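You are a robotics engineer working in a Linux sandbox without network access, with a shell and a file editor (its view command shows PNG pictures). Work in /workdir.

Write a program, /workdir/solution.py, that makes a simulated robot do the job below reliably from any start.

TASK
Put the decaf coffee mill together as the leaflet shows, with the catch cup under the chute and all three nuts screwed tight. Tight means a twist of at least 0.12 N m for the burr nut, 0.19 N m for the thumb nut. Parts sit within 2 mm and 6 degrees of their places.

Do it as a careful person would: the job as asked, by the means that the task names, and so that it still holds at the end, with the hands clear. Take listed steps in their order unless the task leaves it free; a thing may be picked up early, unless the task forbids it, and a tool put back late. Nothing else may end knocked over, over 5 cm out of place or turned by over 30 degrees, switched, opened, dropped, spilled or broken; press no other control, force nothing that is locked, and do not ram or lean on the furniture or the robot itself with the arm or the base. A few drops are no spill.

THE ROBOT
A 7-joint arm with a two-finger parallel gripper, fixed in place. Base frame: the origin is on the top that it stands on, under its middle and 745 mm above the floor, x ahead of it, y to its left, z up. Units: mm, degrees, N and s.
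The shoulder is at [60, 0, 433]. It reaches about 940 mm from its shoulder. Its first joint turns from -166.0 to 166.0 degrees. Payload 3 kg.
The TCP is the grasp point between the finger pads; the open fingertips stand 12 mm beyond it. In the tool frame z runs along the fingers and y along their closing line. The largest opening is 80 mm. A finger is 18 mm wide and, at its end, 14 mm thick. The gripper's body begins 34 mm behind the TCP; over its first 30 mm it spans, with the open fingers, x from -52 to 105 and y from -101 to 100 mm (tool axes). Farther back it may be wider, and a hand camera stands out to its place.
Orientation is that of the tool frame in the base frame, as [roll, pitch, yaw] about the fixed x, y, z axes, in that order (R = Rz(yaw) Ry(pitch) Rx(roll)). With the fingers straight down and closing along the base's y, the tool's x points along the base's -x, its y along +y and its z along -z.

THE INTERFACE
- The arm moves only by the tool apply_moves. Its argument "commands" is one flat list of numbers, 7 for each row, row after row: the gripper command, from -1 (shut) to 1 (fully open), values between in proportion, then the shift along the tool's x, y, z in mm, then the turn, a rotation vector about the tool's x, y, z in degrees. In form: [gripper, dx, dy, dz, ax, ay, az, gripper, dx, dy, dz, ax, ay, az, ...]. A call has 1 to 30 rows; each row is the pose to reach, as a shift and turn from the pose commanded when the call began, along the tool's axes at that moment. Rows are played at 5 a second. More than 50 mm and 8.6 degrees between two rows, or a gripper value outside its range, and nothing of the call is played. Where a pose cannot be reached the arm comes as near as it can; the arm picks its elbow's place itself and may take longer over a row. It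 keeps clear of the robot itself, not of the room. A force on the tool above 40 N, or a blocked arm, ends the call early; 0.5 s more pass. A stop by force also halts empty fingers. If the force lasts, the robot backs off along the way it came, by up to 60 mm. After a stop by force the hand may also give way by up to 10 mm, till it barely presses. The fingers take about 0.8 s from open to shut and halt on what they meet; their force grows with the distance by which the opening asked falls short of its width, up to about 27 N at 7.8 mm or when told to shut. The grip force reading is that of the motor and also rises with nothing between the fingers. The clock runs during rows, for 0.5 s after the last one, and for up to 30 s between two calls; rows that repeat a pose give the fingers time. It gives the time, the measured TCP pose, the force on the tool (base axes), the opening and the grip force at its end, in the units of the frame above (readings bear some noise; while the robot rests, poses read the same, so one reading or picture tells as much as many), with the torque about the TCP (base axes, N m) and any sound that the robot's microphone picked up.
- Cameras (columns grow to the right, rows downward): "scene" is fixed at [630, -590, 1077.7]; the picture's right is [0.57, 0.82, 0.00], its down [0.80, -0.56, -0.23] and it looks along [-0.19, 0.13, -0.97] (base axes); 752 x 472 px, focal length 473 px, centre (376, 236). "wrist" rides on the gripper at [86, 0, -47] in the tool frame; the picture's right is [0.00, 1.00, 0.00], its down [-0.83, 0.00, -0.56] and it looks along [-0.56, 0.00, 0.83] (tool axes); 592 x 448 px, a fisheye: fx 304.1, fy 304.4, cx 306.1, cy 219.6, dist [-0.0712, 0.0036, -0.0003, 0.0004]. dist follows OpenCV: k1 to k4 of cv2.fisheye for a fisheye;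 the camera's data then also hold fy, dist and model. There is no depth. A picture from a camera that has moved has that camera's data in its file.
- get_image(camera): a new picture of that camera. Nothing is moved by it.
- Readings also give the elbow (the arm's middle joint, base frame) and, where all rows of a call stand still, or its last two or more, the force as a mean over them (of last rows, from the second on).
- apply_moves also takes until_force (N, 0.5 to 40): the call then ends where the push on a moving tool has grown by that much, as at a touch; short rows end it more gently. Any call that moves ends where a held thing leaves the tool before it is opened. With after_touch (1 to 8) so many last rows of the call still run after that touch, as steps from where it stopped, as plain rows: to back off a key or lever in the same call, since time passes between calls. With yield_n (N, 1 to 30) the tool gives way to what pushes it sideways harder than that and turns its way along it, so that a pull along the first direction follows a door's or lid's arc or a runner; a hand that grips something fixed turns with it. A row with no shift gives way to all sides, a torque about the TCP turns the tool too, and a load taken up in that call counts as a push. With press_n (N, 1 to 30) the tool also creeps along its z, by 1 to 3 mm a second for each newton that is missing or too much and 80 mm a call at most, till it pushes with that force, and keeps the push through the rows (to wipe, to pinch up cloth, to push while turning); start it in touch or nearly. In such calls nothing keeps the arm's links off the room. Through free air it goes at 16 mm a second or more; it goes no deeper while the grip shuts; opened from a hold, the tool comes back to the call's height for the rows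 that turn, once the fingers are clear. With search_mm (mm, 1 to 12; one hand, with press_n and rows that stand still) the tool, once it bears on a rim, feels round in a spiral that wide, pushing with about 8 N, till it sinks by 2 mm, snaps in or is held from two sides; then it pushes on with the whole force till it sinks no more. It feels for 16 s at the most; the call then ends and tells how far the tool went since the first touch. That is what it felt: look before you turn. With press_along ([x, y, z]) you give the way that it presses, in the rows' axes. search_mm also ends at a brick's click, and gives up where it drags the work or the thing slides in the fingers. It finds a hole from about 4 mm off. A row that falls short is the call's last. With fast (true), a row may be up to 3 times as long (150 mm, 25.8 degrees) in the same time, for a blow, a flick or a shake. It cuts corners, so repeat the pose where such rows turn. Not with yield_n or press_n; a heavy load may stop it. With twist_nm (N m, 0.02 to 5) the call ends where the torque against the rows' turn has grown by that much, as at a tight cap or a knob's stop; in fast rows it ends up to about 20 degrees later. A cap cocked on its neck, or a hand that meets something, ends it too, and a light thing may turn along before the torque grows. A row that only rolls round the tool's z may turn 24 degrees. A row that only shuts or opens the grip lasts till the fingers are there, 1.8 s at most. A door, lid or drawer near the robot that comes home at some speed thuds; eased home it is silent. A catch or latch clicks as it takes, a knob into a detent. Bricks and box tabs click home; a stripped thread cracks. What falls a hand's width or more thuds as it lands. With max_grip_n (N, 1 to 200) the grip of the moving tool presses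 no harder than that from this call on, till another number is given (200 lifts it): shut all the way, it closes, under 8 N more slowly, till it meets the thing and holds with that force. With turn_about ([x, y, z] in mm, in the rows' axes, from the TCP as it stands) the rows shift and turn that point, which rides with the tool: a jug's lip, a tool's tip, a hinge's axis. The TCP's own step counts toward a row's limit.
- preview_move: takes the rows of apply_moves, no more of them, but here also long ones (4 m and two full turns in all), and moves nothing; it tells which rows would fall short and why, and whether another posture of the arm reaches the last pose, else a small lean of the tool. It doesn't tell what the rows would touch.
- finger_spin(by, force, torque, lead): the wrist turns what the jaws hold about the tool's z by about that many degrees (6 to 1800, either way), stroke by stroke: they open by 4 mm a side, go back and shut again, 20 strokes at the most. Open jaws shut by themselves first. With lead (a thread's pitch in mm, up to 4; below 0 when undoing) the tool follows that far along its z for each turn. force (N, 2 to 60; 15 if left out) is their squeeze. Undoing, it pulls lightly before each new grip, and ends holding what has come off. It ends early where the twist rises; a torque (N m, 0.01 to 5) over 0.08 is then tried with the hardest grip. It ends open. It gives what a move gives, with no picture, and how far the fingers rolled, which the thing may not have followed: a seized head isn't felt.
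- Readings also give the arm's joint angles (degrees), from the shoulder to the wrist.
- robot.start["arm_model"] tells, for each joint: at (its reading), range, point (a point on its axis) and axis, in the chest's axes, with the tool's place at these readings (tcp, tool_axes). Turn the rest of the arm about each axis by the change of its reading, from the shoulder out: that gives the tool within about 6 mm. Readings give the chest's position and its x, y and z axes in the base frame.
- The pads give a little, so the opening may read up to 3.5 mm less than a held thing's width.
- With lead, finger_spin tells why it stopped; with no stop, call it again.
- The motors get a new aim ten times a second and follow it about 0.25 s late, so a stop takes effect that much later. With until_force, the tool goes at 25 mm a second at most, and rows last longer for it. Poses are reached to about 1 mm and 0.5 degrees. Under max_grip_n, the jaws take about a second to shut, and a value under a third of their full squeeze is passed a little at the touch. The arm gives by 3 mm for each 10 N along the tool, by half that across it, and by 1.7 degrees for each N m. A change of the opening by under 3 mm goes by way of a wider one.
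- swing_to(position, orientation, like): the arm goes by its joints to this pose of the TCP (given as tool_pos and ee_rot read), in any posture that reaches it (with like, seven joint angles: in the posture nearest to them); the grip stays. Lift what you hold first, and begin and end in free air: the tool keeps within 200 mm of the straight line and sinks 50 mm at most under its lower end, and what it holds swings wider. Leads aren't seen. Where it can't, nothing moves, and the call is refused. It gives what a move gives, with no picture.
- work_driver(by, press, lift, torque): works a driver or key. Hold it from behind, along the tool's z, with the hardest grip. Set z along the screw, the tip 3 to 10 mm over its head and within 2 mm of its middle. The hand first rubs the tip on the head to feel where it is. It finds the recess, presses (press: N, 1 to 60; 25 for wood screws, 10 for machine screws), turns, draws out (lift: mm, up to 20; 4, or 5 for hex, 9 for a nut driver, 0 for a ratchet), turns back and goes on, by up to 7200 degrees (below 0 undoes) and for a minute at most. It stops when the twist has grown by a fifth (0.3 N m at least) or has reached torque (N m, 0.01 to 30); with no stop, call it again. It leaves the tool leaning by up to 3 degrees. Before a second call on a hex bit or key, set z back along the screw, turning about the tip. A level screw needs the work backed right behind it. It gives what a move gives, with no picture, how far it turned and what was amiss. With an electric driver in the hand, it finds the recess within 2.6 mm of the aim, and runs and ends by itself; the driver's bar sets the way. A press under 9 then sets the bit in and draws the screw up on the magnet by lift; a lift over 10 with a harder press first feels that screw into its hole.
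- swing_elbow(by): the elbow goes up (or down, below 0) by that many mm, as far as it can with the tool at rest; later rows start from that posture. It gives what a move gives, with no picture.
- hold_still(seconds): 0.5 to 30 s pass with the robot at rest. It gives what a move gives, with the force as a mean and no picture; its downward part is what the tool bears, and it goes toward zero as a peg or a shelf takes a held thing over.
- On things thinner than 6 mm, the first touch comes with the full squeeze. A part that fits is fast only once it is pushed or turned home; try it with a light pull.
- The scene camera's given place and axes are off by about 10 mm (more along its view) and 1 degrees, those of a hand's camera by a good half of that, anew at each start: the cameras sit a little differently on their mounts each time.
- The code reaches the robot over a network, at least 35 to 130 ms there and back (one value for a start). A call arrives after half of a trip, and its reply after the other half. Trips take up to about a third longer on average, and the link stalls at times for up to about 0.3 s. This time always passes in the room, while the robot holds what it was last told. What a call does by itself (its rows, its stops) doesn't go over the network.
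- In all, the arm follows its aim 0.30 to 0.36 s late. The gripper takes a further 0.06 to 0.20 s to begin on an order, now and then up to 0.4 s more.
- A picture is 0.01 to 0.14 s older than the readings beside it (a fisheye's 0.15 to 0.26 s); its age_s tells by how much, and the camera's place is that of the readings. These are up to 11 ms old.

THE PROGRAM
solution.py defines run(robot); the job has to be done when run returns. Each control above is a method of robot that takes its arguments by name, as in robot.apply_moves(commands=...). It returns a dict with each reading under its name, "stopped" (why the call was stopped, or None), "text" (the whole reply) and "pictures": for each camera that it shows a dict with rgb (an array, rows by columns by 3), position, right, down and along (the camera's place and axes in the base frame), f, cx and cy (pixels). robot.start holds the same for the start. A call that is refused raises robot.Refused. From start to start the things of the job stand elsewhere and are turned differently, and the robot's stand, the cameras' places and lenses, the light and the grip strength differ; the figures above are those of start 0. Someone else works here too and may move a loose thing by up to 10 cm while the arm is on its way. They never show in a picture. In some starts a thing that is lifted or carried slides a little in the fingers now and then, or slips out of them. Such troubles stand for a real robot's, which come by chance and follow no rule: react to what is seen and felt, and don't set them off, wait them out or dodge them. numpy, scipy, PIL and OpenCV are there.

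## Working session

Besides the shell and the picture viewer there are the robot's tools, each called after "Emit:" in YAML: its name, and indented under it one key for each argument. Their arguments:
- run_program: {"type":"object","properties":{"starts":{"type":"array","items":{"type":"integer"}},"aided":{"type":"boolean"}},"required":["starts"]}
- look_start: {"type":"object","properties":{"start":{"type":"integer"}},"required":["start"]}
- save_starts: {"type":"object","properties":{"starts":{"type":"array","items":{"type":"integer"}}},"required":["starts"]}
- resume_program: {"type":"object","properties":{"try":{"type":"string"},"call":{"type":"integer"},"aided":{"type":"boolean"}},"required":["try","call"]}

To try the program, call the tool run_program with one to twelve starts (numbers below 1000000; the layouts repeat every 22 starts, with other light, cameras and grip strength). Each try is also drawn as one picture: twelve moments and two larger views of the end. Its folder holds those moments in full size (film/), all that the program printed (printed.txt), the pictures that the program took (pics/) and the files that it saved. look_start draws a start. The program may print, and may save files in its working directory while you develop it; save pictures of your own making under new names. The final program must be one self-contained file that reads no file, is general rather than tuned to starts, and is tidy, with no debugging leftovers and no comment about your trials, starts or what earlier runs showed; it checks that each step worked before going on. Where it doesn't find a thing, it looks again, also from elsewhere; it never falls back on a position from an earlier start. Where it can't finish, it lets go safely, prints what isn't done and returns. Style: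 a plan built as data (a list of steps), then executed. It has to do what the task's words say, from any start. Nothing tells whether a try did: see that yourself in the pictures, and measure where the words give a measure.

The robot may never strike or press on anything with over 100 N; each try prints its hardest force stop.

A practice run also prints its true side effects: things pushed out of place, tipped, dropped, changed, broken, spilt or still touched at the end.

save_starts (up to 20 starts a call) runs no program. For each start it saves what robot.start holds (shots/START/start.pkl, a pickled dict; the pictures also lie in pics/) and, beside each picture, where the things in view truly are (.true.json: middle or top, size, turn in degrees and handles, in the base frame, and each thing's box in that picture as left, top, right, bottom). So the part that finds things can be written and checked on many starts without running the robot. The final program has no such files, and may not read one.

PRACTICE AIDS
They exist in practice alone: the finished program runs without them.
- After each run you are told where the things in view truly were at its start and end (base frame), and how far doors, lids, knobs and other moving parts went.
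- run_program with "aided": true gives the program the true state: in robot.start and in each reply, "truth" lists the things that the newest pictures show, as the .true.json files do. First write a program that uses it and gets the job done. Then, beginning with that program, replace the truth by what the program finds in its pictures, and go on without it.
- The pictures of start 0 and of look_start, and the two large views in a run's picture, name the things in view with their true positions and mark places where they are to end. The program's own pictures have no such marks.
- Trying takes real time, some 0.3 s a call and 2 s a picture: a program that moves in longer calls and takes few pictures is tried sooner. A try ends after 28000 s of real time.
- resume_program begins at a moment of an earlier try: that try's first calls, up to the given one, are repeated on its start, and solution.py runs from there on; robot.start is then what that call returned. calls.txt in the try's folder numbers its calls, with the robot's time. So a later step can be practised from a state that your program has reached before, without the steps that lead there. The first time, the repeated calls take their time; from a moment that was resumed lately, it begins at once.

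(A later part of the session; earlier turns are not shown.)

```bash
cd /workdir; cat src/a_geometry.py src/b_models.py src/c_parts.py
```

```text
"""Puts the decaf coffee mill together.

Every thing has a small geometric model. Its outline is fitted to the hand camera's pictures to
tell where it lies, on the table or in the fingers; the same models keep the arm clear of things.
Lengths are in mm; a pose is a 4 x 4 matrix.
"""
import contextlib
import functools
import itertools
from dataclasses import dataclass

import cv2
import numpy as np
from scipy import ndimage
from scipy.sparse.csgraph import dijkstra
from scipy.spatial import ConvexHull
from scipy.spatial.transform import Rotation

X, Y, Z = np.eye(3)


# ---------------------------------------------------------------------------------------------
# Geometry
# ---------------------------------------------------------------------------------------------

def norm(v):
    return np.sqrt(np.einsum("...i,...i", v, v))


def unit(v):
    return np.asarray(v, float) / np.maximum(norm(v), 1e-12)[..., None]


def angle_between(a, b):
    return np.degrees(np.arccos(np.clip(np.sum(unit(a) * unit(b), axis=-1), -1, 1)))


def heading(degrees):
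    a = np.radians(degrees)
    return np.stack([np.cos(a), np.sin(a), 0 * a], axis=-1)


def bearing(v):
    return np.degrees(np.arctan2(v[1], v[0]))


def pose(place=(0, 0, 0), axes=None):
    result = np.eye(4)
    result[:3, 3] = place
    if axes is not None:
        result[:3, :3] = axes
    return result


def turn(axis, degrees=1.0):
    return pose(axes=Rotation.from_rotvec(np.multiply(axis, degrees), degrees=True).as_matrix())


def inverse(frame):
    return pose(-frame[:3, :3].T @ frame[:3, 3], frame[:3, :3].T)


def carry(frame, points):
    return np.asarray(points) @ frame[:3, :3].T + frame[:3, 3]


def into(frame, points):
    return (np.asarray(points) - frame[:3, 3]) @ frame[:3, :3]


def nudge(six):
    """The pose given by a shift and a rotation vector in degrees."""
    return pose(six[:3]) @ turn(six[3:])


def offset(start, end):
    """The shift and rotation vector that lead from one pose to another, in the first one's axes."""
    step = inverse(start) @ end
    return np.r_[step[:3, 3], Rotation.from_matrix(step[:3, :3]).as_rotvec(degrees=True)]


def aligning(a, b):
    """The shortest turn that takes direction a to direction b."""
    axis = np.cross(a, b)
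    if norm(axis) < 1e-9:
        axis = np.cross(a, X if abs(a[0]) < 0.9 else Y)
    return turn(unit(axis), angle_between(a, b))


def spaced(length, step):
    count = max(int(round(length / step)), 1)
    return (np.arange(count) + 0.5) / count


def around(half, step):
    return np.arange(-round(half / step), round(half / step) + 1) * step


def lattice(*ranges):
    """All points with the given x, y and z."""
    return np.stack(np.meshgrid(*ranges, indexing="ij"), axis=-1).astype(float)


class Round:
    """A solid of revolution about z. Its profile of (radius, height) runs anticlockwise."""

    def __init__(self, profile, at=(0, 0, 0), frame=None):
        self.frame = pose(at) if frame is None else frame
        self.start = np.array(profile, float)
        self.run = np.roll(self.start, -1, axis=0) - self.start
        self.radius = self.start[:, 0].max()
        self.low, self.high = self.start[:, 1].min(), self.start[:, 1].max()
        self.middle = carry(self.frame, [0, 0, (self.low + self.high) / 2])
        self.reach = np.hypot(self.radius, (self.high - self.low) / 2)

    def edges(self, eye, step):
        """Points and directions along the rims and along the flanks' silhouettes."""
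        eye = into(self.frame, eye)
        points, along = [], []
        for (r, z), (dr, dz) in zip(self.start, self.run):
            if r > 0:
                out = heading(360 * spaced(max(2 * np.pi * r, 8 * step), step))
                points.append(r * out + z * Z)
                along.append(np.cross(Z, out))
            if dz > 0 and r + dr / 2 > 0:
                cosine = (r + dr / dz * (eye[2] - z)) / max(norm(eye[:2]), 1e-6)
                if abs(cosine) < 0.98:
                    for side in (-1, 1):
                        out = heading(bearing(eye) + side * np.degrees(np.arccos(cosine)))
                        line = dr * out + dz * Z
                        share = spaced(norm(line), step)[:, None]
                        points.append(r * out + z * Z + share * line)
                        along.append(np.tile(unit(line), (len(share), 1)))
        return carry(self.frame, np.vstack(points)), np.vstack(along) @ self.frame[:3, :3].T

    def hit(self, eye, rays):
        """How many of its own lengths each ray from the eye runs before it meets the solid."""
        eye, rays = into(self.frame, eye), rays @ self.frame[:3, :3]
        (r, z), (dr, dz) = self.start.T[..., None], self.run.T[..., None]
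        flat = dz == 0
        slope = dr / np.where(flat, 1, dz)
        r0, r1 = r + slope * (eye[2] - z), slope * rays[:, 2]
        aa, ab, bb = np.sum(rays[:, :2] ** 2, axis=1), rays[:, :2] @ eye[:2], eye[:2] @ eye[:2]
        a, b, c = aa - r1 * r1, ab - r0 * r1, bb - r0 * r0
        with np.errstate(all="ignore"):
            root = np.sqrt(b * b - a * c)
            t = np.where(flat, (z - eye[2]) / rays[:, 2], np.stack([-b - root, -b + root]) / a)
            share = np.where(flat, (np.sqrt(aa * t * t + 2 * ab * t + bb) - r) / dr,
                             (eye[2] + t * rays[:, 2] - z) / dz)
            return np.where((share >= 0) & (share <= 1) & (t > 0), t, np.inf).min(axis=(0, 1))

    def distance(self, points):
        """Distance from the surface, below zero inside."""
        local = into(self.frame, points)
        r = norm(local[:, :2]) - self.start[:, :1]
        z = local[:, 2] - self.start[:, 1:]
        dr, dz = self.run.T[..., None]
        share = np.clip((r * dr + z * dz) / (dr * dr + dz * dz), 0, 1)
        skin = self.start[:, 0] + self.run[:, 0] / 2 > 0
        gap = np.hypot(r - share * dr, z - share * dz)[skin].min(axis=0)
        crossings = ((z >= 0) != (z >= dz)) & ((r * dz - z * dr) * dz < 0)
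        return np.where(crossings.sum(axis=0) % 2, -gap, gap)


def cylinder(radius, low, high, at=(0, 0, 0), frame=None):
    return Round([(0, low), (radius, low), (radius, high), (0, high)], at, frame)


def tube(inner, outer, low, high, at=(0, 0, 0)):
    return Round([(inner, low), (outer, low), (outer, high), (inner, high)], at)


class Box:
    """A block between two corners, with round holes (x, y, radius) along z."""

    def __init__(self, low, high, frame=np.eye(4), holes=()):
        self.frame = frame @ pose(np.add(low, high) / 2)
        self.half = np.abs(np.subtract(high, low)) / 2
        self.middle, self.reach, self.holes = self.frame[:3, 3], norm(self.half), holes

    def edges(self, eye, step):
        points, along = [], []
        for k, a, b in itertools.product(range(3), (-1, 1), (-1, 1)):
            share = 2 * spaced(2 * self.half[k], step)[:, None] - 1
            points.append((np.roll([0, a, b], k) + share * np.roll(X, k)) * self.half)
            along.append(np.tile(np.roll(X, k), (len(share), 1)))
        for x, y, r in self.holes:
            out = heading(360 * spaced(max(2 * np.pi * r, 8 * step), step))
            points.append(r * out + (x, y, self.half[2]))
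            along.append(np.cross(Z, out))
        return carry(self.frame, np.vstack(points)), np.vstack(along) @ self.frame[:3, :3].T

    def hit(self, eye, rays):
        eye, rays = into(self.frame, eye), rays @ self.frame[:3, :3] + 1e-12
        a, b = (-self.half - eye) / rays, (self.half - eye) / rays
        enter, leave = np.minimum(a, b).max(axis=1), np.maximum(a, b).min(axis=1)
        return np.where((enter < leave) & (enter > 0), enter, np.inf)

    def distance(self, points):
        local = into(self.frame, points)
        gap = np.abs(local) - self.half
        gap = norm(np.maximum(gap, 0)) + np.minimum(gap.max(axis=1), 0)
        for x, y, r in self.holes:
            gap = np.maximum(gap, r - norm(local[:, :2] - (x, y)))
        return gap


class Prism(Box):
    """A convex profile of (y, z), anticlockwise, drawn out along x."""

    def __init__(self, profile, half_width):
        super().__init__((-half_width, *np.min(profile, axis=0)), (half_width, *np.max(profile, axis=0)))
        corners = np.insert(profile, 0, 0, axis=1) - self.middle
        runs, side = np.roll(corners, -1, axis=0) - corners, half_width * X
        self.normals = np.vstack([unit(np.cross(runs, X)), X, -X])
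        self.levels = np.sum(self.normals * np.vstack([corners, side, -side]), axis=1)
        self.lines = [*zip(corners - side, runs), *zip(corners + side, runs), *((c - side, 2 * side) for c in corners)]

    def edges(self, eye, step):
        points, along = zip(*[(start + share * run, unit(run)) for start, run in self.lines
                              for share in spaced(norm(run), step)])
        return carry(self.frame, points), np.array(along)

    def hit(self, eye, rays):
        rate = rays @ self.normals.T + 1e-12
        t = (self.levels - self.normals @ into(self.frame, eye)) / rate
        enter, leave = np.where(rate < 0, t, -np.inf).max(axis=1), np.where(rate > 0, t, np.inf).min(axis=1)
        return np.where((enter < leave) & (enter > 0), enter, np.inf)

    def distance(self, points):
        return np.maximum(super().distance(points), np.max(into(self.frame, points) @ self.normals.T - self.levels, axis=1))


class Coil(Round):
    """A right-handed coil of wire, wound closer at its ends."""

    def __init__(self, radius, wire, height, turns):
        super().__init__([(radius - wire, 0), (radius + wire, 0), (radius + wire, height), (radius - wire, height)])
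        self.wire, self.turns = wire, turns

    def edges(self, eye, step):
        radius = self.radius - self.wire
        share = spaced(2 * np.pi * radius * self.turns, 1.5 * step)
        out = heading(360 * self.turns * share)
        core = radius * out + np.interp(share, (0, 0.13, 0.87, 1), (0.012, 0.07, 0.915, 0.975))[:, None] * self.high * Z
        along = unit(2 * np.pi * radius * np.cross(Z, out) + self.high / self.turns * Z)
        aside = self.wire * unit(np.cross(along, core - eye))
        return np.vstack([core - aside, core + aside]), np.vstack([along, along])

    def hit(self, eye, rays):
        return super().hit(eye, rays) + 5 * self.wire / norm(rays)


def hidden(solids, eye, points):
    """Which points the solids hide from the eye."""
    rays = points - eye
    first = np.min([solid.hit(eye, rays) for solid in solids], axis=0)
    return (1 - first) * norm(rays) > 0.4


def outline(solids, eye, step):
    """The edges of the solids that the eye sees: points and directions."""
    points, along = map(np.vstack, zip(*[solid.edges(eye, step) for solid in solids]))
    seen = ~hidden(solids, eye, points)
    return points[seen], along[seen]


def skin(solids, step):
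    """Points all over the solids' surfaces."""
    points = []
    for solid in solids:
        if isinstance(solid, Box):
            grid = lattice(*[np.linspace(-1, 1, int(2 * half / step) + 2) for half in solid.half])
            local = grid[np.abs(grid).max(axis=-1) == 1] * solid.half
        else:
            local = np.vstack([r * heading(360 * spaced(2 * np.pi * r + 3 * step, step)) + z * Z
                               for start, run in zip(solid.start, solid.run)
                               for r, z in np.linspace(start, start + run, int(norm(run) / step) + 1, False)])
        points.append(carry(solid.frame, local))
    return np.vstack(points)


# ---------------------------------------------------------------------------------------------
# Models of the things
# ---------------------------------------------------------------------------------------------

# The mill's frame: the origin is on the table under the shaft, x runs along the board, and the
# cup stands toward -y.
BOARD_TOP, BASE_TOP, DECK_TOP, BOSS_TOP, SHAFT_TOP, POST_TOP = 12, 24, 120, 125, 176, 187
POST_X, CUP_Y = 44, -72.2
BOARD_MIDDLE, BOARD_HALF = np.array([0, -70, 0]), np.array([349.5, 149.5, 0])


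def stud(x, top):
    return Round([(0, DECK_TOP), (4, DECK_TOP), (3.9, top - 1.7), (2.9, top), (0, top)], (x, 0, 0))


BOARD = [Box(BOARD_MIDDLE - BOARD_HALF, BOARD_MIDDLE + BOARD_HALF + BOARD_TOP * Z)]
PEGS = [cylinder(radius, BOARD_TOP, top, (x, y, 0)) for x, y, radius, top in (
    (-125, 0, 3.5, 19), (-125, -70, 3.5, 24), (-125, -140, 3.5, 19), (125, -75, 3.5, 27),
    (185, -75, 3.5, 27), (125, -145, 3.5, 19), (185, -145, 3.5, 19), (285, 10, 12.5, 20))]
RESTS = [Box((x - 4, -15, BOARD_TOP), (x + 4, 35, 24)) for x in (135, 195)]
MILL = [
    Box((-59.7, -111.5, BOARD_TOP), (59.7, 49.7, BASE_TOP)),
    tube(27, 30.6, BASE_TOP, 27.2, (0, CUP_Y, 0)),
    cylinder(37.9, BASE_TOP, 112.5),
    Box((-57.4, -35.5, 112.5), (57.4, 35.5, DECK_TOP - 0.6)),
    cylinder(22.7, DECK_TOP, BOSS_TOP - 0.3),
    stud(0, SHAFT_TOP), stud(-POST_X, POST_TOP), stud(POST_X, POST_TOP),
    Box((11, -35.7, DECK_TOP), (16, -30.7, 129)), Box((-16, -35.7, DECK_TOP), (-11, -30.7, 129)),
]
SWITCH = [Box((36, -10, 60), (46, 10, 100))]
LEAFLET = [Box((-210, 0, 0), (210, 303, -3), pose((0, -96, 3)) @ turn(X, 60))]
LEAFLET_STAND = [Prism([(-100, 0), (100, 0), (56, 270)], 214)]
ROBOT_PLATE = [Box((-187, -130.5, 67.5), (147.5, 216, 102)), cylinder(105, 0, 67.5)]
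ROBOT_TRUNK = [Round([(0, 100), (73, 100), (62, 240), (62, 480), (0, 480)], (60, 0, 0)),
               Box((-100, -97, 100), (90, 97, 130)), cylinder(45, 100, 1200, (-140, 175, 0))]

# In the tool's frame.
HAND_CAMERA = pose((86, 0, -46.6)) @ turn(Y, -34.23) @ turn(Z, 90)
HAND_BODY = [Box((-22, -101, -34), (22, 101, -48)), Box((-31, -103, -48), (31, 103, -108)),
             Box((-53, -18, -46), (-31, 18, -104)), Box((74, -16, -49), (108, 16, -84)),
             Box((31, -8, -68), (80, 8, -108))]


def fingers(opening):
    """Pad, crank and root of each finger."""
    solids = []
    for side in (turn(Z, 0), turn(Z, 180)):
        face = side @ pose((0, opening / 2, 0))
        solids += [Box((-9, 0, -6), (9, 14.5, 12), face),
                   Box((-10, -4, 0), (10, 3.5, -21), face @ pose((0, 12, -6)) @ turn(X, 31)),
                   Box((-10.5, 11, -22), (10.5, 26.5, -34), face)]
    return solids


@dataclass
class Band:
    """Where the pads can hold a part: how wide it is there, and between which heights."""
    width: float
    low: float
    high: float
    spins: tuple = (0,)      # the hand's turns about the part's z
    shifts: tuple = (0,)     # and its shifts along the part's x


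@dataclass(eq=False)
class Kind:
    """A kind of part. Its frame has the origin in the middle of its underside, and z up."""
    name: str
    solids: list
    bands: list              # the best one first
    balance: float           # the height of its centre of mass
    warm: bool = False       # brass, wood or red, as against steel or black
    clarity: float = 0.71    # the share of its outline that shows as edges in plain sight
    period: int = 0          # the turn about z after which it looks the same; 0 if it is round
    keyed: bool = False      # whether that turn matters at its place
    reversible: bool = False
    extras: tuple = ()       # solids that the fingers keep out of, but that have no outline

    def __post_init__(self):
        self.skin = skin(self.solids, 4)
        self.hull = self.skin[ConvexHull(self.skin).vertices]
        self.hull = self.hull if len(self.hull) > 8 else skin(self.solids, 7)
        self.height = self.skin[:, 2].max()
        self.middle = self.height / 2 * Z
        self.reach = norm(self.skin - self.middle).max()
        ups = heading(np.arange(181))[:, [1, 2, 0]]
        self.poise = np.max((self.balance * Z - self.skin) @ ups.T, axis=0)
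        self.rests = sorted({self.comes_to_rest(tilt) for tilt in range(0, 181, 15)})

    def comes_to_rest(self, tilt):
        """The tilt at which it ends when it is let go at the given one on level ground."""
        tilt = int(round(tilt))
        while True:
            near = np.arange(max(tilt - 3, 0), min(tilt + 4, 181))
            lowest = int(near[self.poise[near].argmin()])
            if lowest == tilt:
                return tilt
            tilt = lowest


def lathe(*profile):
    return [Round(profile)]


CUP = Kind("catch cup", lathe((0, 0), (26.1, 0), (26.1, 62), (24.6, 62), (24.6, 2), (0, 2)), [Band(52, 0, 62)], 26)
SWEEPER = Kind("sweeper wheel", lathe((4.6, 0), (21, 0), (21, 3.5), (9, 3.5), (9, 15.7), (4.6, 15.7)),
               [Band(18, 8, 16), Band(42, 0, 3.5)], 4.5, warm=True, extras=(tube(9, 20.5, 3, 8),))
CONE = Kind("cone burr", lathe((4.5, 0), (14.8, 0), (14.8, 6.5), (9.4, 20), (4.5, 20)), [Band(29.6, 0, 6.5)], 8.5)
BURR_NUT = Kind("burr nut", lathe((4.5, 0), (11, 0), (11, 12.8), (8, 15.9), (0, 15.9), (0, 15.4), (4.5, 15.4)),
                [Band(22, 0, 12.8)], 8, clarity=0.64)
CHAMBER = Kind("burr chamber",
               [tube(24.2, 29, 0, 31.9), Prism([(-64, 3), (-27, 3), (-27, 22), (-54, 18), (-64, 10)], 9.5)],
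               [Band(58, 0, 32, spins=tuple(range(0, 360, 15)))], 14.5, period=360, keyed=True)
RING = Kind("ring burr", lathe((17.5, 0), (22.6, 0), (22.6, 8), (27, 8), (27, 21.9), (16.8, 21.9)), [Band(54, 8, 22)], 12.5)
SPRING = Kind("spring", [Coil(6.5, 0.9, 46, 10)], [Band(14.8, 0, 46)], 23, clarity=0.42, period=360, reversible=True)
PLATE = Kind("bridge plate",
             [Box((-58, -28, 0), (58, 28, 7.8), holes=[(0, 0, 18), (-POST_X, 0, 4.8), (POST_X, 0, 4.8)])],
             [Band(56, 0, 8, shifts=(0, 14, -14, 30, -30, 46, -46)), Band(42.4, 0, 8, spins=(90,), shifts=(36.8, -36.8))],
             4, warm=True, clarity=0.8, period=180, keyed=True, reversible=True)
THUMB_NUT = Kind("thumb nut", lathe((4.6, 0), (7.6, 0), (7.6, 4), (12.85, 4), (12.85, 14), (4.6, 14)),
                 [Band(25.7, 4, 14)], 8.3, warm=True, clarity=0.75)
HOPPER = Kind("hopper", lathe((0, 0), (17, 0), (17, 6.7), (20.8, 6.7), (20.8, 22.2), (30, 42.6), (30, 78.9),
                              (27.5, 78.9), (0, 1)), [Band(60, 43, 79)], 40, clarity=0.62)
LID = Kind("hopper lid", lathe((0, 0), (26, 0), (26, 7), (30, 7), (30, 11), (28.6, 12.9), (8.8, 12.9), (8.8, 29.1),
                               (6.8, 31), (0, 31)), [Band(17.6, 13, 29), Band(60, 7, 11)], 8.7, warm=True)
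STOCK = [CUP, SWEEPER, CONE, BURR_NUT, CHAMBER, RING, SPRING, SPRING, PLATE, THUMB_NUT, THUMB_NUT, HOPPER, LID]
```

```bash
cd /workdir; cat src/d_sight.py src/e_find.py
```

```text
# ---------------------------------------------------------------------------------------------
# Pictures, and fitting models to them
# ---------------------------------------------------------------------------------------------

def sample(image, pixels):
    """The image between its pixels."""
    flat = np.clip(pixels.reshape(len(pixels), -1, 2), -9999, 9999).astype(np.float32)
    values = cv2.remap(image, flat, None, cv2.INTER_LINEAR)
    return values.reshape(pixels.shape[:-1] + image.shape[2:])


def redness(rgb):
    return np.log((rgb[..., 0] + 4.0) / (rgb[..., 2] + 4.0))


class View:
    """A picture with its camera. `mount` corrects the place that the robot gives for the camera."""

    BINS = 8

    def __init__(self, picture, mount=np.eye(4), opening=80):
        self.rgb = np.ascontiguousarray(picture["rgb"], np.uint8)
        self.size = np.array(self.rgb.shape[1::-1])
        axes = np.array([picture["right"], picture["down"], picture["along"]], float).T
        self.given = pose(picture["position"], Rotation.from_matrix(axes).as_matrix())
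        self.focal = np.array([picture["f"], picture.get("fy", picture["f"])])
        self.centre = np.array([picture["cx"], picture["cy"]])
        self.bend = np.r_[picture["dist"][::-1], 1] if "dist" in picture else None
        self.tool = self.given @ inverse(HAND_CAMERA)
        self.opening = opening
        self.edge_maps = {}
        self.remount(mount)
        self.cast = np.percentile(redness(self.rgb[self.free > 0][::50]), 70)

    def remount(self, mount):
        self.frame = self.given @ mount
        self.eye = self.frame[:3, 3]
        on_hand = self.bend is not None
        self.free = self.uncovered([Body(fingers(self.opening) + HAND_BODY[:1], self.tool)] * on_hand)

    def uncovered(self, bodies):
        """A mask of the pixels within the lens's circle that the bodies leave free."""
        grid = np.mgrid[1.5:self.size[1]:4, 1.5:self.size[0]:4][::-1].transpose(1, 2, 0)
        free = norm(grid - self.centre) < 0.97 * self.focal[0]
        far = self.eye + 2000 * self.rays(grid)
        for body in bodies:
            free[free] = ~body.hides(self.eye, far[free])
        free = cv2.resize(free.astype(np.uint8), tuple(self.size), interpolation=cv2.INTER_NEAREST)
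        return cv2.erode(free, np.ones((9, 9)), borderValue=0)

    def project(self, points, frame=None):
        local = into(self.frame if frame is None else frame, points)
        if self.bend is None:
            scale = 1 / np.maximum(local[..., 2], 1e-3)
        else:
            across = np.maximum(norm(local[..., :2]), 1e-9)
            theta = np.minimum(np.arctan2(across, local[..., 2]), 1.5)
            scale = theta * np.polyval(self.bend, theta * theta) / across
        return local[..., :2] * scale[..., None] * self.focal + self.centre

    def rays(self, pixels):
        flat = (pixels - self.centre) / self.focal
        out = np.maximum(norm(flat), 1e-9)
        theta = np.arctan(out)
        for _ in range(0 if self.bend is None else 8):
            theta = out / np.polyval(self.bend, theta * theta)
        local = np.concatenate([flat * (np.sin(theta) / out)[..., None], np.cos(theta)[..., None]], -1)
        return local @ self.frame[:3, :3].T

    def index(self, pixels):
        column, row = np.moveaxis(np.clip(pixels + 0.5, 0, self.size - 1).astype(np.int32), -1, 0)
        return row, column

    def shows(self, points, screens=()):
        """Which points are in the picture, hidden neither by the hand nor by the screening bodies."""
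        seen = self.free[self.index(self.project(points))] > 0
        for body in screens:
            seen[seen] = ~body.hides(self.eye, points[seen])
        return seen

    def tint(self, points):
        """How much redder than blue the points look, rid of the camera's cast."""
        return redness(self.rgb[self.index(self.project(points))]) - self.cast

    def warm(self, points):
        return self.tint(points) > 0.14

    def grain(self, point):
        """The size of a pixel at that point."""
        return norm(point - self.eye) / self.focal[0]

    def trace(self, body, spacing, screens=()):
        """A body's visible outline: its points, their pixels and the normals in the picture."""
        step = spacing * self.grain(body.middle)
        points, along = outline(body.solids, into(body.frame, self.eye), step)
        points, along = carry(body.frame, points), along @ body.frame[:3, :3].T
        seen = self.shows(points, screens)
        points, along = points[seen], along[seen]
        pixels = self.project(points)
        return points, pixels, unit(self.project(points + 0.1 * along) - pixels)[:, ::-1] * (1, -1)

    def edge_map(self, slack):
        """For each direction, how clearly an edge runs within `slack` pixels, from 0 to 255."""
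        if slack not in self.edge_maps:
            image = cv2.GaussianBlur(self.rgb.astype(np.float32), (0, 0), 0.7)
            dx, dy = (cv2.Scharr(image, -1, *order) / 32 for order in ((1, 0), (0, 1)))
            level = 1.5 + cv2.blur(image.mean(axis=2), (5, 5)) / 40
            strongest = np.sqrt(np.sum(dx * dx + dy * dy, axis=2)) + 1e-3
            crisp = np.clip(strongest / cv2.dilate(strongest, np.ones((3, 3))), 0, 1) ** 4
            excess = np.maximum(strongest - 0.5 * cv2.blur(np.minimum(strongest, 3 * level), (9, 9)), 0)
            clear = crisp * excess ** 2 / (excess ** 2 + level ** 2)
            maps = []
            for way in heading(180 * np.arange(self.BINS) / self.BINS).astype(np.float32):
                agree = np.clip(norm(dx * way[0] + dy * way[1]) / strongest / 0.97, 0, 1) ** 8
                wide = cv2.dilate(255 * clear * agree, np.ones((2 * slack + 1,) * 2))
                maps.append(cv2.GaussianBlur(wide, (0, 0), 0.4 + 0.4 * slack).astype(np.uint8))
            self.edge_maps[slack] = np.array(maps)
        return self.edge_maps[slack]

    def evidence(self, pixels, normals, slack):
        bins = np.round(bearing(normals.T) * self.BINS / 180).astype(int) % self.BINS
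        return self.edge_map(slack)[(bins, *self.index(pixels))].sum(axis=-1) / 255

    def edge_votes(self, body, shifts, slack, spacing, screens=()):
        """The edge evidence summed along the body's outline for each shift, and the most possible."""
        points, pixels, normals = self.trace(body, spacing, screens)
        if body.reach < 0.3 * norm(body.middle - self.eye):
            moved = self.project(body.middle + shifts) - self.project(body.middle)
            pixels = pixels.astype(np.float32) + moved[:, None].astype(np.float32)
        else:
            pixels = self.project(points + shifts[:, None])
        return self.evidence(pixels, normals, slack), len(points)

    def nearest_edges(self, pixels, normals, span):
        """How far along each normal the likeliest edge lies, and a weight for how clear it is."""
        steps = np.arange(-span - 1, span + 1.01, 0.5)
        line = pixels[:, None] + steps[:, None] * normals[:, None]
        side = (normals[:, ::-1] * (1, -1))[:, None]
        profile = np.mean([sample(self.rgb, line + k * side) for k in (-1.2, 0, 1.2)], axis=0)
        profile = ndimage.gaussian_filter1d(profile, 0.8, axis=1, mode="nearest")
        slope = norm(profile[:, 2:] - profile[:, :-2])
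        peak = (slope[:, 1:-1] >= slope[:, 2:]) & (slope[:, 1:-1] > slope[:, :-2])
        merit = peak * np.sqrt(slope[:, 1:-1]) * np.exp(-0.5 * (steps[2:-2] / (0.6 * span)) ** 2)
        best, rows = merit.argmax(axis=1), np.arange(len(pixels))
        before, top, after = (slope[rows, best + k] for k in range(3))
        shift = np.clip(0.25 * (before - after) / np.minimum(before - 2 * top + after, -1e-6), -0.5, 0.5)
        level = 1.5 + profile.mean(axis=(1, 2)) / 40
        return steps[best + 2] + shift, peak.any(axis=1) * np.clip((top / level - 0.6) / 1.5, 0, 1)


class Body:
    """Solids at a pose in the base frame."""

    def __init__(self, solids, frame=np.eye(4)):
        self.solids, self.frame = solids, frame
        self.middles = carry(self.frame, [solid.middle for solid in self.solids])
        self.reaches = np.array([solid.reach for solid in self.solids])
        self.middle = self.middles[0]
        self.reach = np.max(norm(self.middles - self.middle) + self.reaches)

    def hides(self, eye, points):
        rays, toward = unit(points - eye), self.middles - eye
        miss = np.sum(toward ** 2, axis=1) - np.maximum(rays @ toward.T, 0) ** 2
        near = [solid for solid, met in zip(self.solids, (miss < self.reaches ** 2).any(axis=0)) if met]
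        if not near:
            return np.zeros(len(points), bool)
        return hidden(near, into(self.frame, eye), into(self.frame, points))

    def clearance(self, points, radii, enough):
        """The least gap between the body and the balls, or `enough` if that is less."""
        low, high = points.min(axis=0), points.max(axis=0)
        apart = norm(self.middles - np.clip(self.middles, low, high)) - self.reaches - radii.max()
        for k in np.flatnonzero(apart < enough):
            near = norm(points - self.middles[k]) - radii < self.reaches[k] + enough
            if near.any():
                gaps = self.solids[k].distance(into(self.frame, points[near])) - radii[near]
                enough = min(enough, gaps.min())
        return enough


def edge_score(views, body, shifts=np.zeros((1, 3)), slack=1, spacing=3, screens=()):
    """The share of the body's outline that the pictures show as edges, for each shift."""
    votes, most = zip(*[view.edge_votes(body, shifts, slack, spacing, screens) for view in views])
    return np.sum(votes, axis=0) / (sum(most) + 30 / spacing)


def edge_equations(view, body, span, screens=(), spacing=2.5, search=0):
    """For the outline's points: how many pixels each lies off its edge, how that changes as the
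    point moves, and its weight. The outline as a whole may first move by `search` pixels."""
    points, pixels, normals = view.trace(body, spacing, screens)
    if not len(points):
        return points, points, np.zeros(0), np.zeros(0)
    slopes = np.stack([np.sum((view.project(points + 0.01 * axis) - pixels) * normals, axis=1)
                       for axis in (X, Y, Z)], axis=1) / 0.01
    moves = lattice(around(search, 1.5), around(search, 1.5)).reshape(-1, 2)
    move = moves[view.evidence(pixels + moves[:, None], normals, 2).argmax()] if search else moves[0]
    misses, weights = view.nearest_edges(pixels + move, normals, span)
    return points, slopes, misses + normals @ move, weights


def motion_terms(frame, points, slopes):
    """The same slopes for a shift and a turn (degrees) in the axes of a frame."""
    slopes = slopes @ frame[:3, :3]
    return np.hstack([slopes, np.radians(np.cross(into(frame, points), slopes))])


def robust_step(terms, misses, weights, scale, stiffness, strain=0):
    """The step that cancels the misses, with no regard to outliers, held back by springs."""
    step = np.zeros(terms.shape[1])
    for widen in (3, 2, 1.5, 1, 1, 1):
        trust = weights / (1 + ((misses - terms @ step) / (widen * scale)) ** 2) ** 2
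        step = np.linalg.solve(terms.T @ (terms * trust[:, None]) + np.diag(stiffness),
                               terms.T @ (trust * misses) - stiffness * strain)
    return step


def level_shift(view, body, screens):
    """The level shift that puts the body's outline on the picture's edges."""
    shift = np.zeros(3)
    for span in (4, 3, 2, 1.5):
        _, slopes, misses, weights = edge_equations(view, Body(body.solids, pose(shift) @ body.frame), span, screens)
        shift[:2] += robust_step(slopes[:, :2], misses, weights, 0.25 * span, np.array([30, 30]), shift[:2])
    return shift


def calibrate(views, mill, mount):
    """Fits the mill's pose and the hand camera's mount together."""
    for span, search in ((6, 18), (5, 12), (4, 6), (3, 3), (2, 0), (2, 0), (1.5, 0), (1.5, 0)):
        rows = []
        for view, solids in itertools.product(views, (MILL, BOARD)):
            screens = [Body(MILL, mill), Body(ROBOT_PLATE)] if solids is BOARD else []
            points, slopes, misses, weights = edge_equations(view, Body(solids, mill), span, screens, 4, search)
            rows.append((np.hstack([motion_terms(mill, points, slopes)[:, [0, 1, 5]],
                                    -motion_terms(view.frame, points, slopes)]), misses, weights))
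        terms, misses, weights = map(np.concatenate, zip(*rows))
        step = robust_step(terms, misses, weights, 0.25 * span, np.array([1, 1, 5, 5, 5, 5, 50, 50, 50]))
        mill, mount = mill @ pose((*step[:2], 0)) @ turn(Z, step[2]), mount @ nudge(step[3:])
        for view in views:
            view.remount(mount)
    return mill, mount


def find_board(views):
    """The pose of the blue board's middle, up to a half turn; None if too little of it shows."""
    cell, half = 5, 1100
    ground = lattice(np.arange(-half, half + 1, cell), np.arange(-half, half + 1, cell), [BOARD_TOP])[:, :, 0]
    blue, seen = np.zeros((2, *ground.shape[:2]), np.float32)
    for view in views:
        weight = view.shows(ground) / view.grain(ground) ** 3
        blue += weight * (view.tint(ground) < -0.35)
        seen += weight
    evidence = np.where(seen > 0, np.minimum(2 * blue / (seen + 1e-9), 1) - 0.3, 0).astype(np.float32)
    length, depth = (2 * BOARD_HALF[:2] / cell).astype(int) | 1
    best, frame = 0.3, None
    for yaw in np.arange(0, 180, 1.0):
        at = (carry(turn(Z, yaw), ground)[..., 1::-1] + half) / cell
        score = cv2.blur(sample(evidence, at), (depth, length))
        if score.max() > best:
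            best, frame = score.max(), turn(Z, yaw) @ pose(ground.reshape(-1, 3)[score.argmax()] * (1, 1, 0))
    return frame


def best_standing(views, solids, frame, xs, ys, yaws, slack, spacing):
    """The score and pose at which the solids match best, among shifts and turns on the table."""
    shifts = lattice(xs, ys, [0]).reshape(-1, 3) @ frame[:3, :3].T
    found = []
    for yaw in yaws:
        scores = edge_score(views, Body(solids, frame @ turn(Z, yaw)), shifts, slack, spacing)
        found.append((scores.max(), pose(shifts[scores.argmax()]) @ frame @ turn(Z, yaw)))
    return max(found, key=lambda entry: entry[0])


def find_mill(views, board):
    """The mill's rough pose on the board."""
    tries = [best_standing(views, MILL, board @ turn(Z, half_turn) @ pose(-BOARD_MIDDLE),
                           around(24, 4), around(24, 4), (-2, 0, 2), 3, 6) for half_turn in (0, 180)]
    return max(tries, key=lambda entry: entry[0])[1]


def find_leaflet(views, mill):
    """The score and pose of the leaflet that stands behind the board."""
    tries = [best_standing(views, LEAFLET, mill @ pose((x, 290, 0)), around(60, 10), around(130, 8),
                           around(30, 2), 3, 14) for x in around(480, 120)]
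    tries = [best_standing(views, LEAFLET, frame, around(12, 2), around(12, 2), around(3, 0.5), 1, 8)
             for _, frame in tries]
    return max(tries, key=lambda entry: entry[0])


def find_table(views, mill):
    """The table's top, whose front edge runs along the board."""
    rim = [Box((-500, 0, -1), (500, 1, 0))]
    edge = best_standing(views, rim, mill @ pose((0, -310, 0)), [0], around(80, 1), [0], 1, 8)[1]
    return Body([Box((-900, 0, -30), (900, 800, 0))], edge)


# ---------------------------------------------------------------------------------------------
# Finding the parts
# ---------------------------------------------------------------------------------------------

SURE, LIKELY = 0.85, 0.7     # scores of a match; a part in plain sight has about 1


class Part(Body):
    """A part at a pose, with how well the pictures bear that out."""

    def __init__(self, kind, frame, score=0.0):
        super().__init__(kind.solids, frame)
        self.kind, self.score = kind, score
        self.tilt = angle_between(frame[:3, 2], Z)

    def moved(self, motion):
        """After a shift and a turn about its middle, both along the base's axes."""
        return Part(self.kind, pose(self.middle) @ motion @ pose(-self.middle) @ self.frame, self.score)

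    def turned(self, motion):
        """After a turn about its middle, along its own axes."""
        return Part(self.kind, self.frame @ pose(self.kind.middle) @ motion @ pose(-self.kind.middle), self.score)

    def rests_level(self):
        """Whether it lies as it would on level ground."""
        return min(abs(self.tilt - rest) for rest in self.kind.rests) < 1

    def gap_to(self, bodies):
        return clearance(bodies, self.frame, self.kind.skin, 0, 30)

    def rated(self, views, screens=()):
        score = edge_score(views, self, screens=screens)[0]
        points = carry(self.frame, self.kind.skin[::3])
        warm = np.concatenate([view.warm(points[view.shows(points, screens)]) for view in views])
        agrees = (warm.sum() > 0.4 * len(warm)) == self.kind.warm
        return Part(self.kind, self.frame, score / self.kind.clarity * (1 if agrees else 0.6))

    def fitted(self, views, spans=(4, 3, 2, 2, 1.5), screens=(), stiffness=(1, 1, 1, 0.1, 0.1, 0.1), axes=np.eye(3)):
        """Moved so that its outline lies on the pictures' edges. The stiffness holds it back in
        each shift and turn along the axes."""
        part, strain, stiffness = self, np.zeros(6), np.array(stiffness)
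        for span in spans:
            equations = [edge_equations(view, part, span, screens) for view in views]
            points, slopes, misses, weights = map(np.concatenate, zip(*equations))
            terms = motion_terms(pose(part.middle, axes), points, slopes)
            step = robust_step(terms, misses, weights, 0.25 * span, stiffness, 0.2 * strain)
            part, strain = part.moved(nudge(np.r_[axes @ step[:3], axes @ step[3:]])), strain + step
        return part.rated(views, screens)


class Spot:
    """A place where a part may lie, with the pictures that show it best and the ground under it."""

    HALF = 150

    def __init__(self, place, views, bodies, count=5):
        self.place, self.bodies, self.views = place, bodies, []
        merits = {view: view.grain(place) ** -2 for view in views if view.shows(place[None], bodies)[0]}
        while merits and len(self.views) < count:
            best = max(merits, key=merits.get)
            self.views.append(best)
            merits = {view: merit * min(0.3 + angle_between(view.eye - place, best.eye - place) / 40, 1)
                      for view, merit in merits.items() if view is not best}
        patch = place + lattice(around(15, 3), around(15, 3), [0]).reshape(-1, 3)
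        self.warmth = np.sum([view.warm(patch).mean() / len(self.views) for view in self.views])
        cells = lattice(around(self.HALF, 2), around(self.HALF, 2), [0])[:, :, 0] + place * (1, 1, 0)
        sky = place + 1e4 * Z
        self.ground = np.zeros(cells.shape[:2], np.float32)
        for body in bodies:
            for solid, middle in zip(body.solids, body.middles):
                if solid not in PEGS and middle[2] < place[2] + 5 and norm(middle - place) < solid.reach + 80:
                    share = solid.hit(into(body.frame, sky), (cells.reshape(-1, 3) - sky) @ body.frame[:3, :3])
                    heights = (1 - share.reshape(self.ground.shape)) * sky[2]
                    self.ground = np.maximum(self.ground, np.where(heights < place[2] + 15, heights, 0))

    def may_hold(self, kind):
        return bool(self.views) and (self.warmth > 0.12 if kind.warm else self.warmth < 0.4)

    def ground_under(self, points):
        cell = np.clip((points[..., :2] - self.place[:2] + self.HALF + 1) / 2, 0, self.HALF).astype(int)
        return self.ground[cell[..., 0], cell[..., 1]]

    def slid(self, part, radius, slack):
        """The part at the place on the ground, within the radius, where it matches best."""
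        grain = np.mean([view.grain(self.place) for view in self.views])
        steps = around(radius, (1 + slack) * grain)
        shifts = lattice(steps, steps, [0]).reshape(-1, 3)
        shifts = shifts[norm(shifts) <= radius + 1]
        hull = carry(part.frame, part.kind.hull)
        hull = hull[hull[:, 2] < hull[:, 2].min() + 14]
        shifts[:, 2] = np.max(self.ground_under(hull + shifts[:, None]) - hull[:, 2], axis=1)
        scores = edge_score(self.views[:4], part, shifts, slack, max(3, 0.18 * part.kind.reach / grain))
        return Part(part.kind, pose(shifts[scores.argmax()]) @ part.frame, scores.max())

    def spun(self, part, radius):
        """The part at the turn about its own axis at which it matches best."""
        step = 7.5 if part.kind.keyed else 45
        flips = [0] if part.kind.reversible else [0, 180]
        tries = [self.slid(part.turned(turn(X, flip) @ turn(Z, spin)), radius, 2 if part.kind.keyed else 0)
                 for spin in np.arange(0, part.kind.period, step) for flip in flips]
        return best_of(tries) or part

    def search(self, kind, tilts, radius):
        """The best match for a part of that kind at one of the tilts."""
        step = tilt_step(kind)
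        upright = Part(kind, pose(self.place - kind.middle))
        if kind.keyed:
            upright, radius = self.spun(upright, radius), 25
            upright = upright.turned(turn(Y, 180)) if upright.tilt > 90 else upright
        tries = [self.slid(upright.moved(turn(heading(way), tilt)), radius, 3)
                 for tilt in tilts for way in 360 * spaced(360 * np.sin(np.radians(tilt)), step)]
        tries = sorted(tries, key=lambda part: -part.score)[:6]
        tries = [self.spun(part, 4).fitted(self.views, (6, 4, 3), self.bodies) for part in tries]
        return best_of([self.settled(part) for part in sorted(tries, key=lambda part: -part.score)[:2]])

    def settled(self, part):
        """Fitted closely. A part that lies nearly as it would on level ground is taken to lie so."""
        if part.kind.reversible and part.tilt > 90:
            part = part.turned(turn(X, 180))
        part = part.fitted(self.views, screens=self.bodies)
        rest = min(part.kind.rests, key=lambda tilt: abs(tilt - part.tilt))
        level = part.moved(turn(unit(np.cross(Z, part.frame[:3, 2])), rest - part.tilt))
        if abs(rest - part.tilt) < 10 and abs(self.hover(level)) < 3:
            level = level.moved(pose(-self.hover(level) * Z))
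            level = level.fitted(self.views, (2, 1.5, 1.5), self.bodies, (1, 1, 1e7, 1e7, 1e7, 0.1))
            part = level if level.score > part.score - 0.03 else part
        if abs(self.hover(part)) > 4 or part.gap_to(self.bodies) < -3:
            part.score *= 0.7
        return part

    def hover(self, part):
        """How high the part is over the ground."""
        hull = carry(part.frame, part.kind.hull)
        ground = np.min([self.ground_under(hull + side) for side in 2 * heading(np.arange(45, 360, 90))], axis=0)
        return np.min(hull[:, 2] - ground)


def best_of(parts):
    return max(parts, key=lambda part: part.score, default=None)


def tilt_step(kind):
    return np.clip(500 / kind.solids[0].reach, 12, 22)


def likely_tilts(kind, tier):
    """Upright, then as it may rest on level ground, then leaning, then anyhow."""
    rests = [tilt for tilt in kind.rests[1:] if tilt <= 90 or not kind.reversible]
    anyhow = np.arange(0, 90 if kind.reversible else 180, tilt_step(kind))
    return ([0], rests + list(anyhow[1:3]), anyhow[3:])[tier]


def raised_places(views, mill, area, table, outlined, covered):
    """Places within the area (low and high corner in the mill's frame) at which the pictures agree
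    on edges above the ground that no known body accounts for. The clearest come first."""
    cell = 2
    grid = carry(mill, lattice(*[np.arange(area[0][k], area[1][k], cell) for k in (0, 1)], [0])[:, :, 0])
    size = grid.shape[1::-1]
    coarse = cv2.resize(grid, None, fx=0.2, fy=0.2, interpolation=cv2.INTER_AREA)
    layers = []
    for view in views:
        known = view.uncovered([table])
        for body in outlined + [table]:
            known[view.index(view.trace(body, 1)[1])] = 1
        free = view.free * view.uncovered(covered) * (1 - cv2.dilate(known, np.ones((9, 9))))
        weight = np.minimum((view.eye[2] / norm(coarse - view.eye) / view.grain(coarse)) ** 2, 1.5)
        layers.append((view, cv2.resize(weight, size)[..., None].astype(np.float32),
                       np.dstack([view.edge_map(1).max(axis=0) / 255 * free, free]).astype(np.float32)))
    relief, height = np.zeros((2, *grid.shape[:2]))
    for z in np.arange(area[0][2], area[1][2], cell):
        sums = sum(weight * sample(image, cv2.resize(view.project(coarse + z * Z).astype(np.float32), size))
                   for view, weight, image in layers)
        score = sums[..., 0] / (sums[..., 1] + 0.6) - 0.3
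        better = score > relief
        points = grid[better] + z * Z
        better[better] = np.min([solid.distance(into(body.frame, points))
                                 for body in outlined for solid in body.solids], axis=0) > 4
        relief[better], height[better] = score[better], z
    relief = np.minimum(relief, 2 * ndimage.median_filter(relief, 9, mode="constant"))
    smooth, height = (cv2.GaussianBlur(image, (0, 0), 8 / cell) for image in (relief, relief * height))
    peaks = (smooth == ndimage.maximum_filter(smooth, 30 // cell)) & (smooth > 0.04)
    places = grid[peaks] + (height[peaks] / smooth[peaks])[:, None] * Z
    return places[np.argsort(-smooth[peaks])]


def identify(spots, kinds, least):
    """The parts of those kinds that lie at the spots."""
    kinds, found, tries = list(kinds), [], []
    for tier in range(3):
        for spot in spots:
            if not any(covers(part, spot.place) for part in found):
                tries += [spot.search(kind, likely_tilts(kind, tier), 6 + 0.8 * kind.solids[0].reach)
                          for kind in set(kinds) if spot.may_hold(kind)]
        for part in sorted(tries, key=lambda part: (0.5 - part.score) * part.kind.clarity * part.kind.reach ** 0.5):
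            enough = least if tier == 2 else max(least, SURE)
            if part.kind in kinds and part.score > enough and not any(overlap(part, other) for other in found):
                kinds.remove(part.kind)
                found.append(part)
    return found


def covers(part, place):
    """Whether the place lies within the part as seen from above."""
    points = np.vstack([carry(part.frame, part.kind.skin * share) for share in ((1, 1, 1), (0.6, 0.6, 1), (0.2, 0.2, 1))])
    return norm((points - place)[:, :2]).min() < 6


def overlap(part, other):
    return covers(other, part.middle) or covers(part, other.middle) or part.gap_to([other]) < -2.5
```

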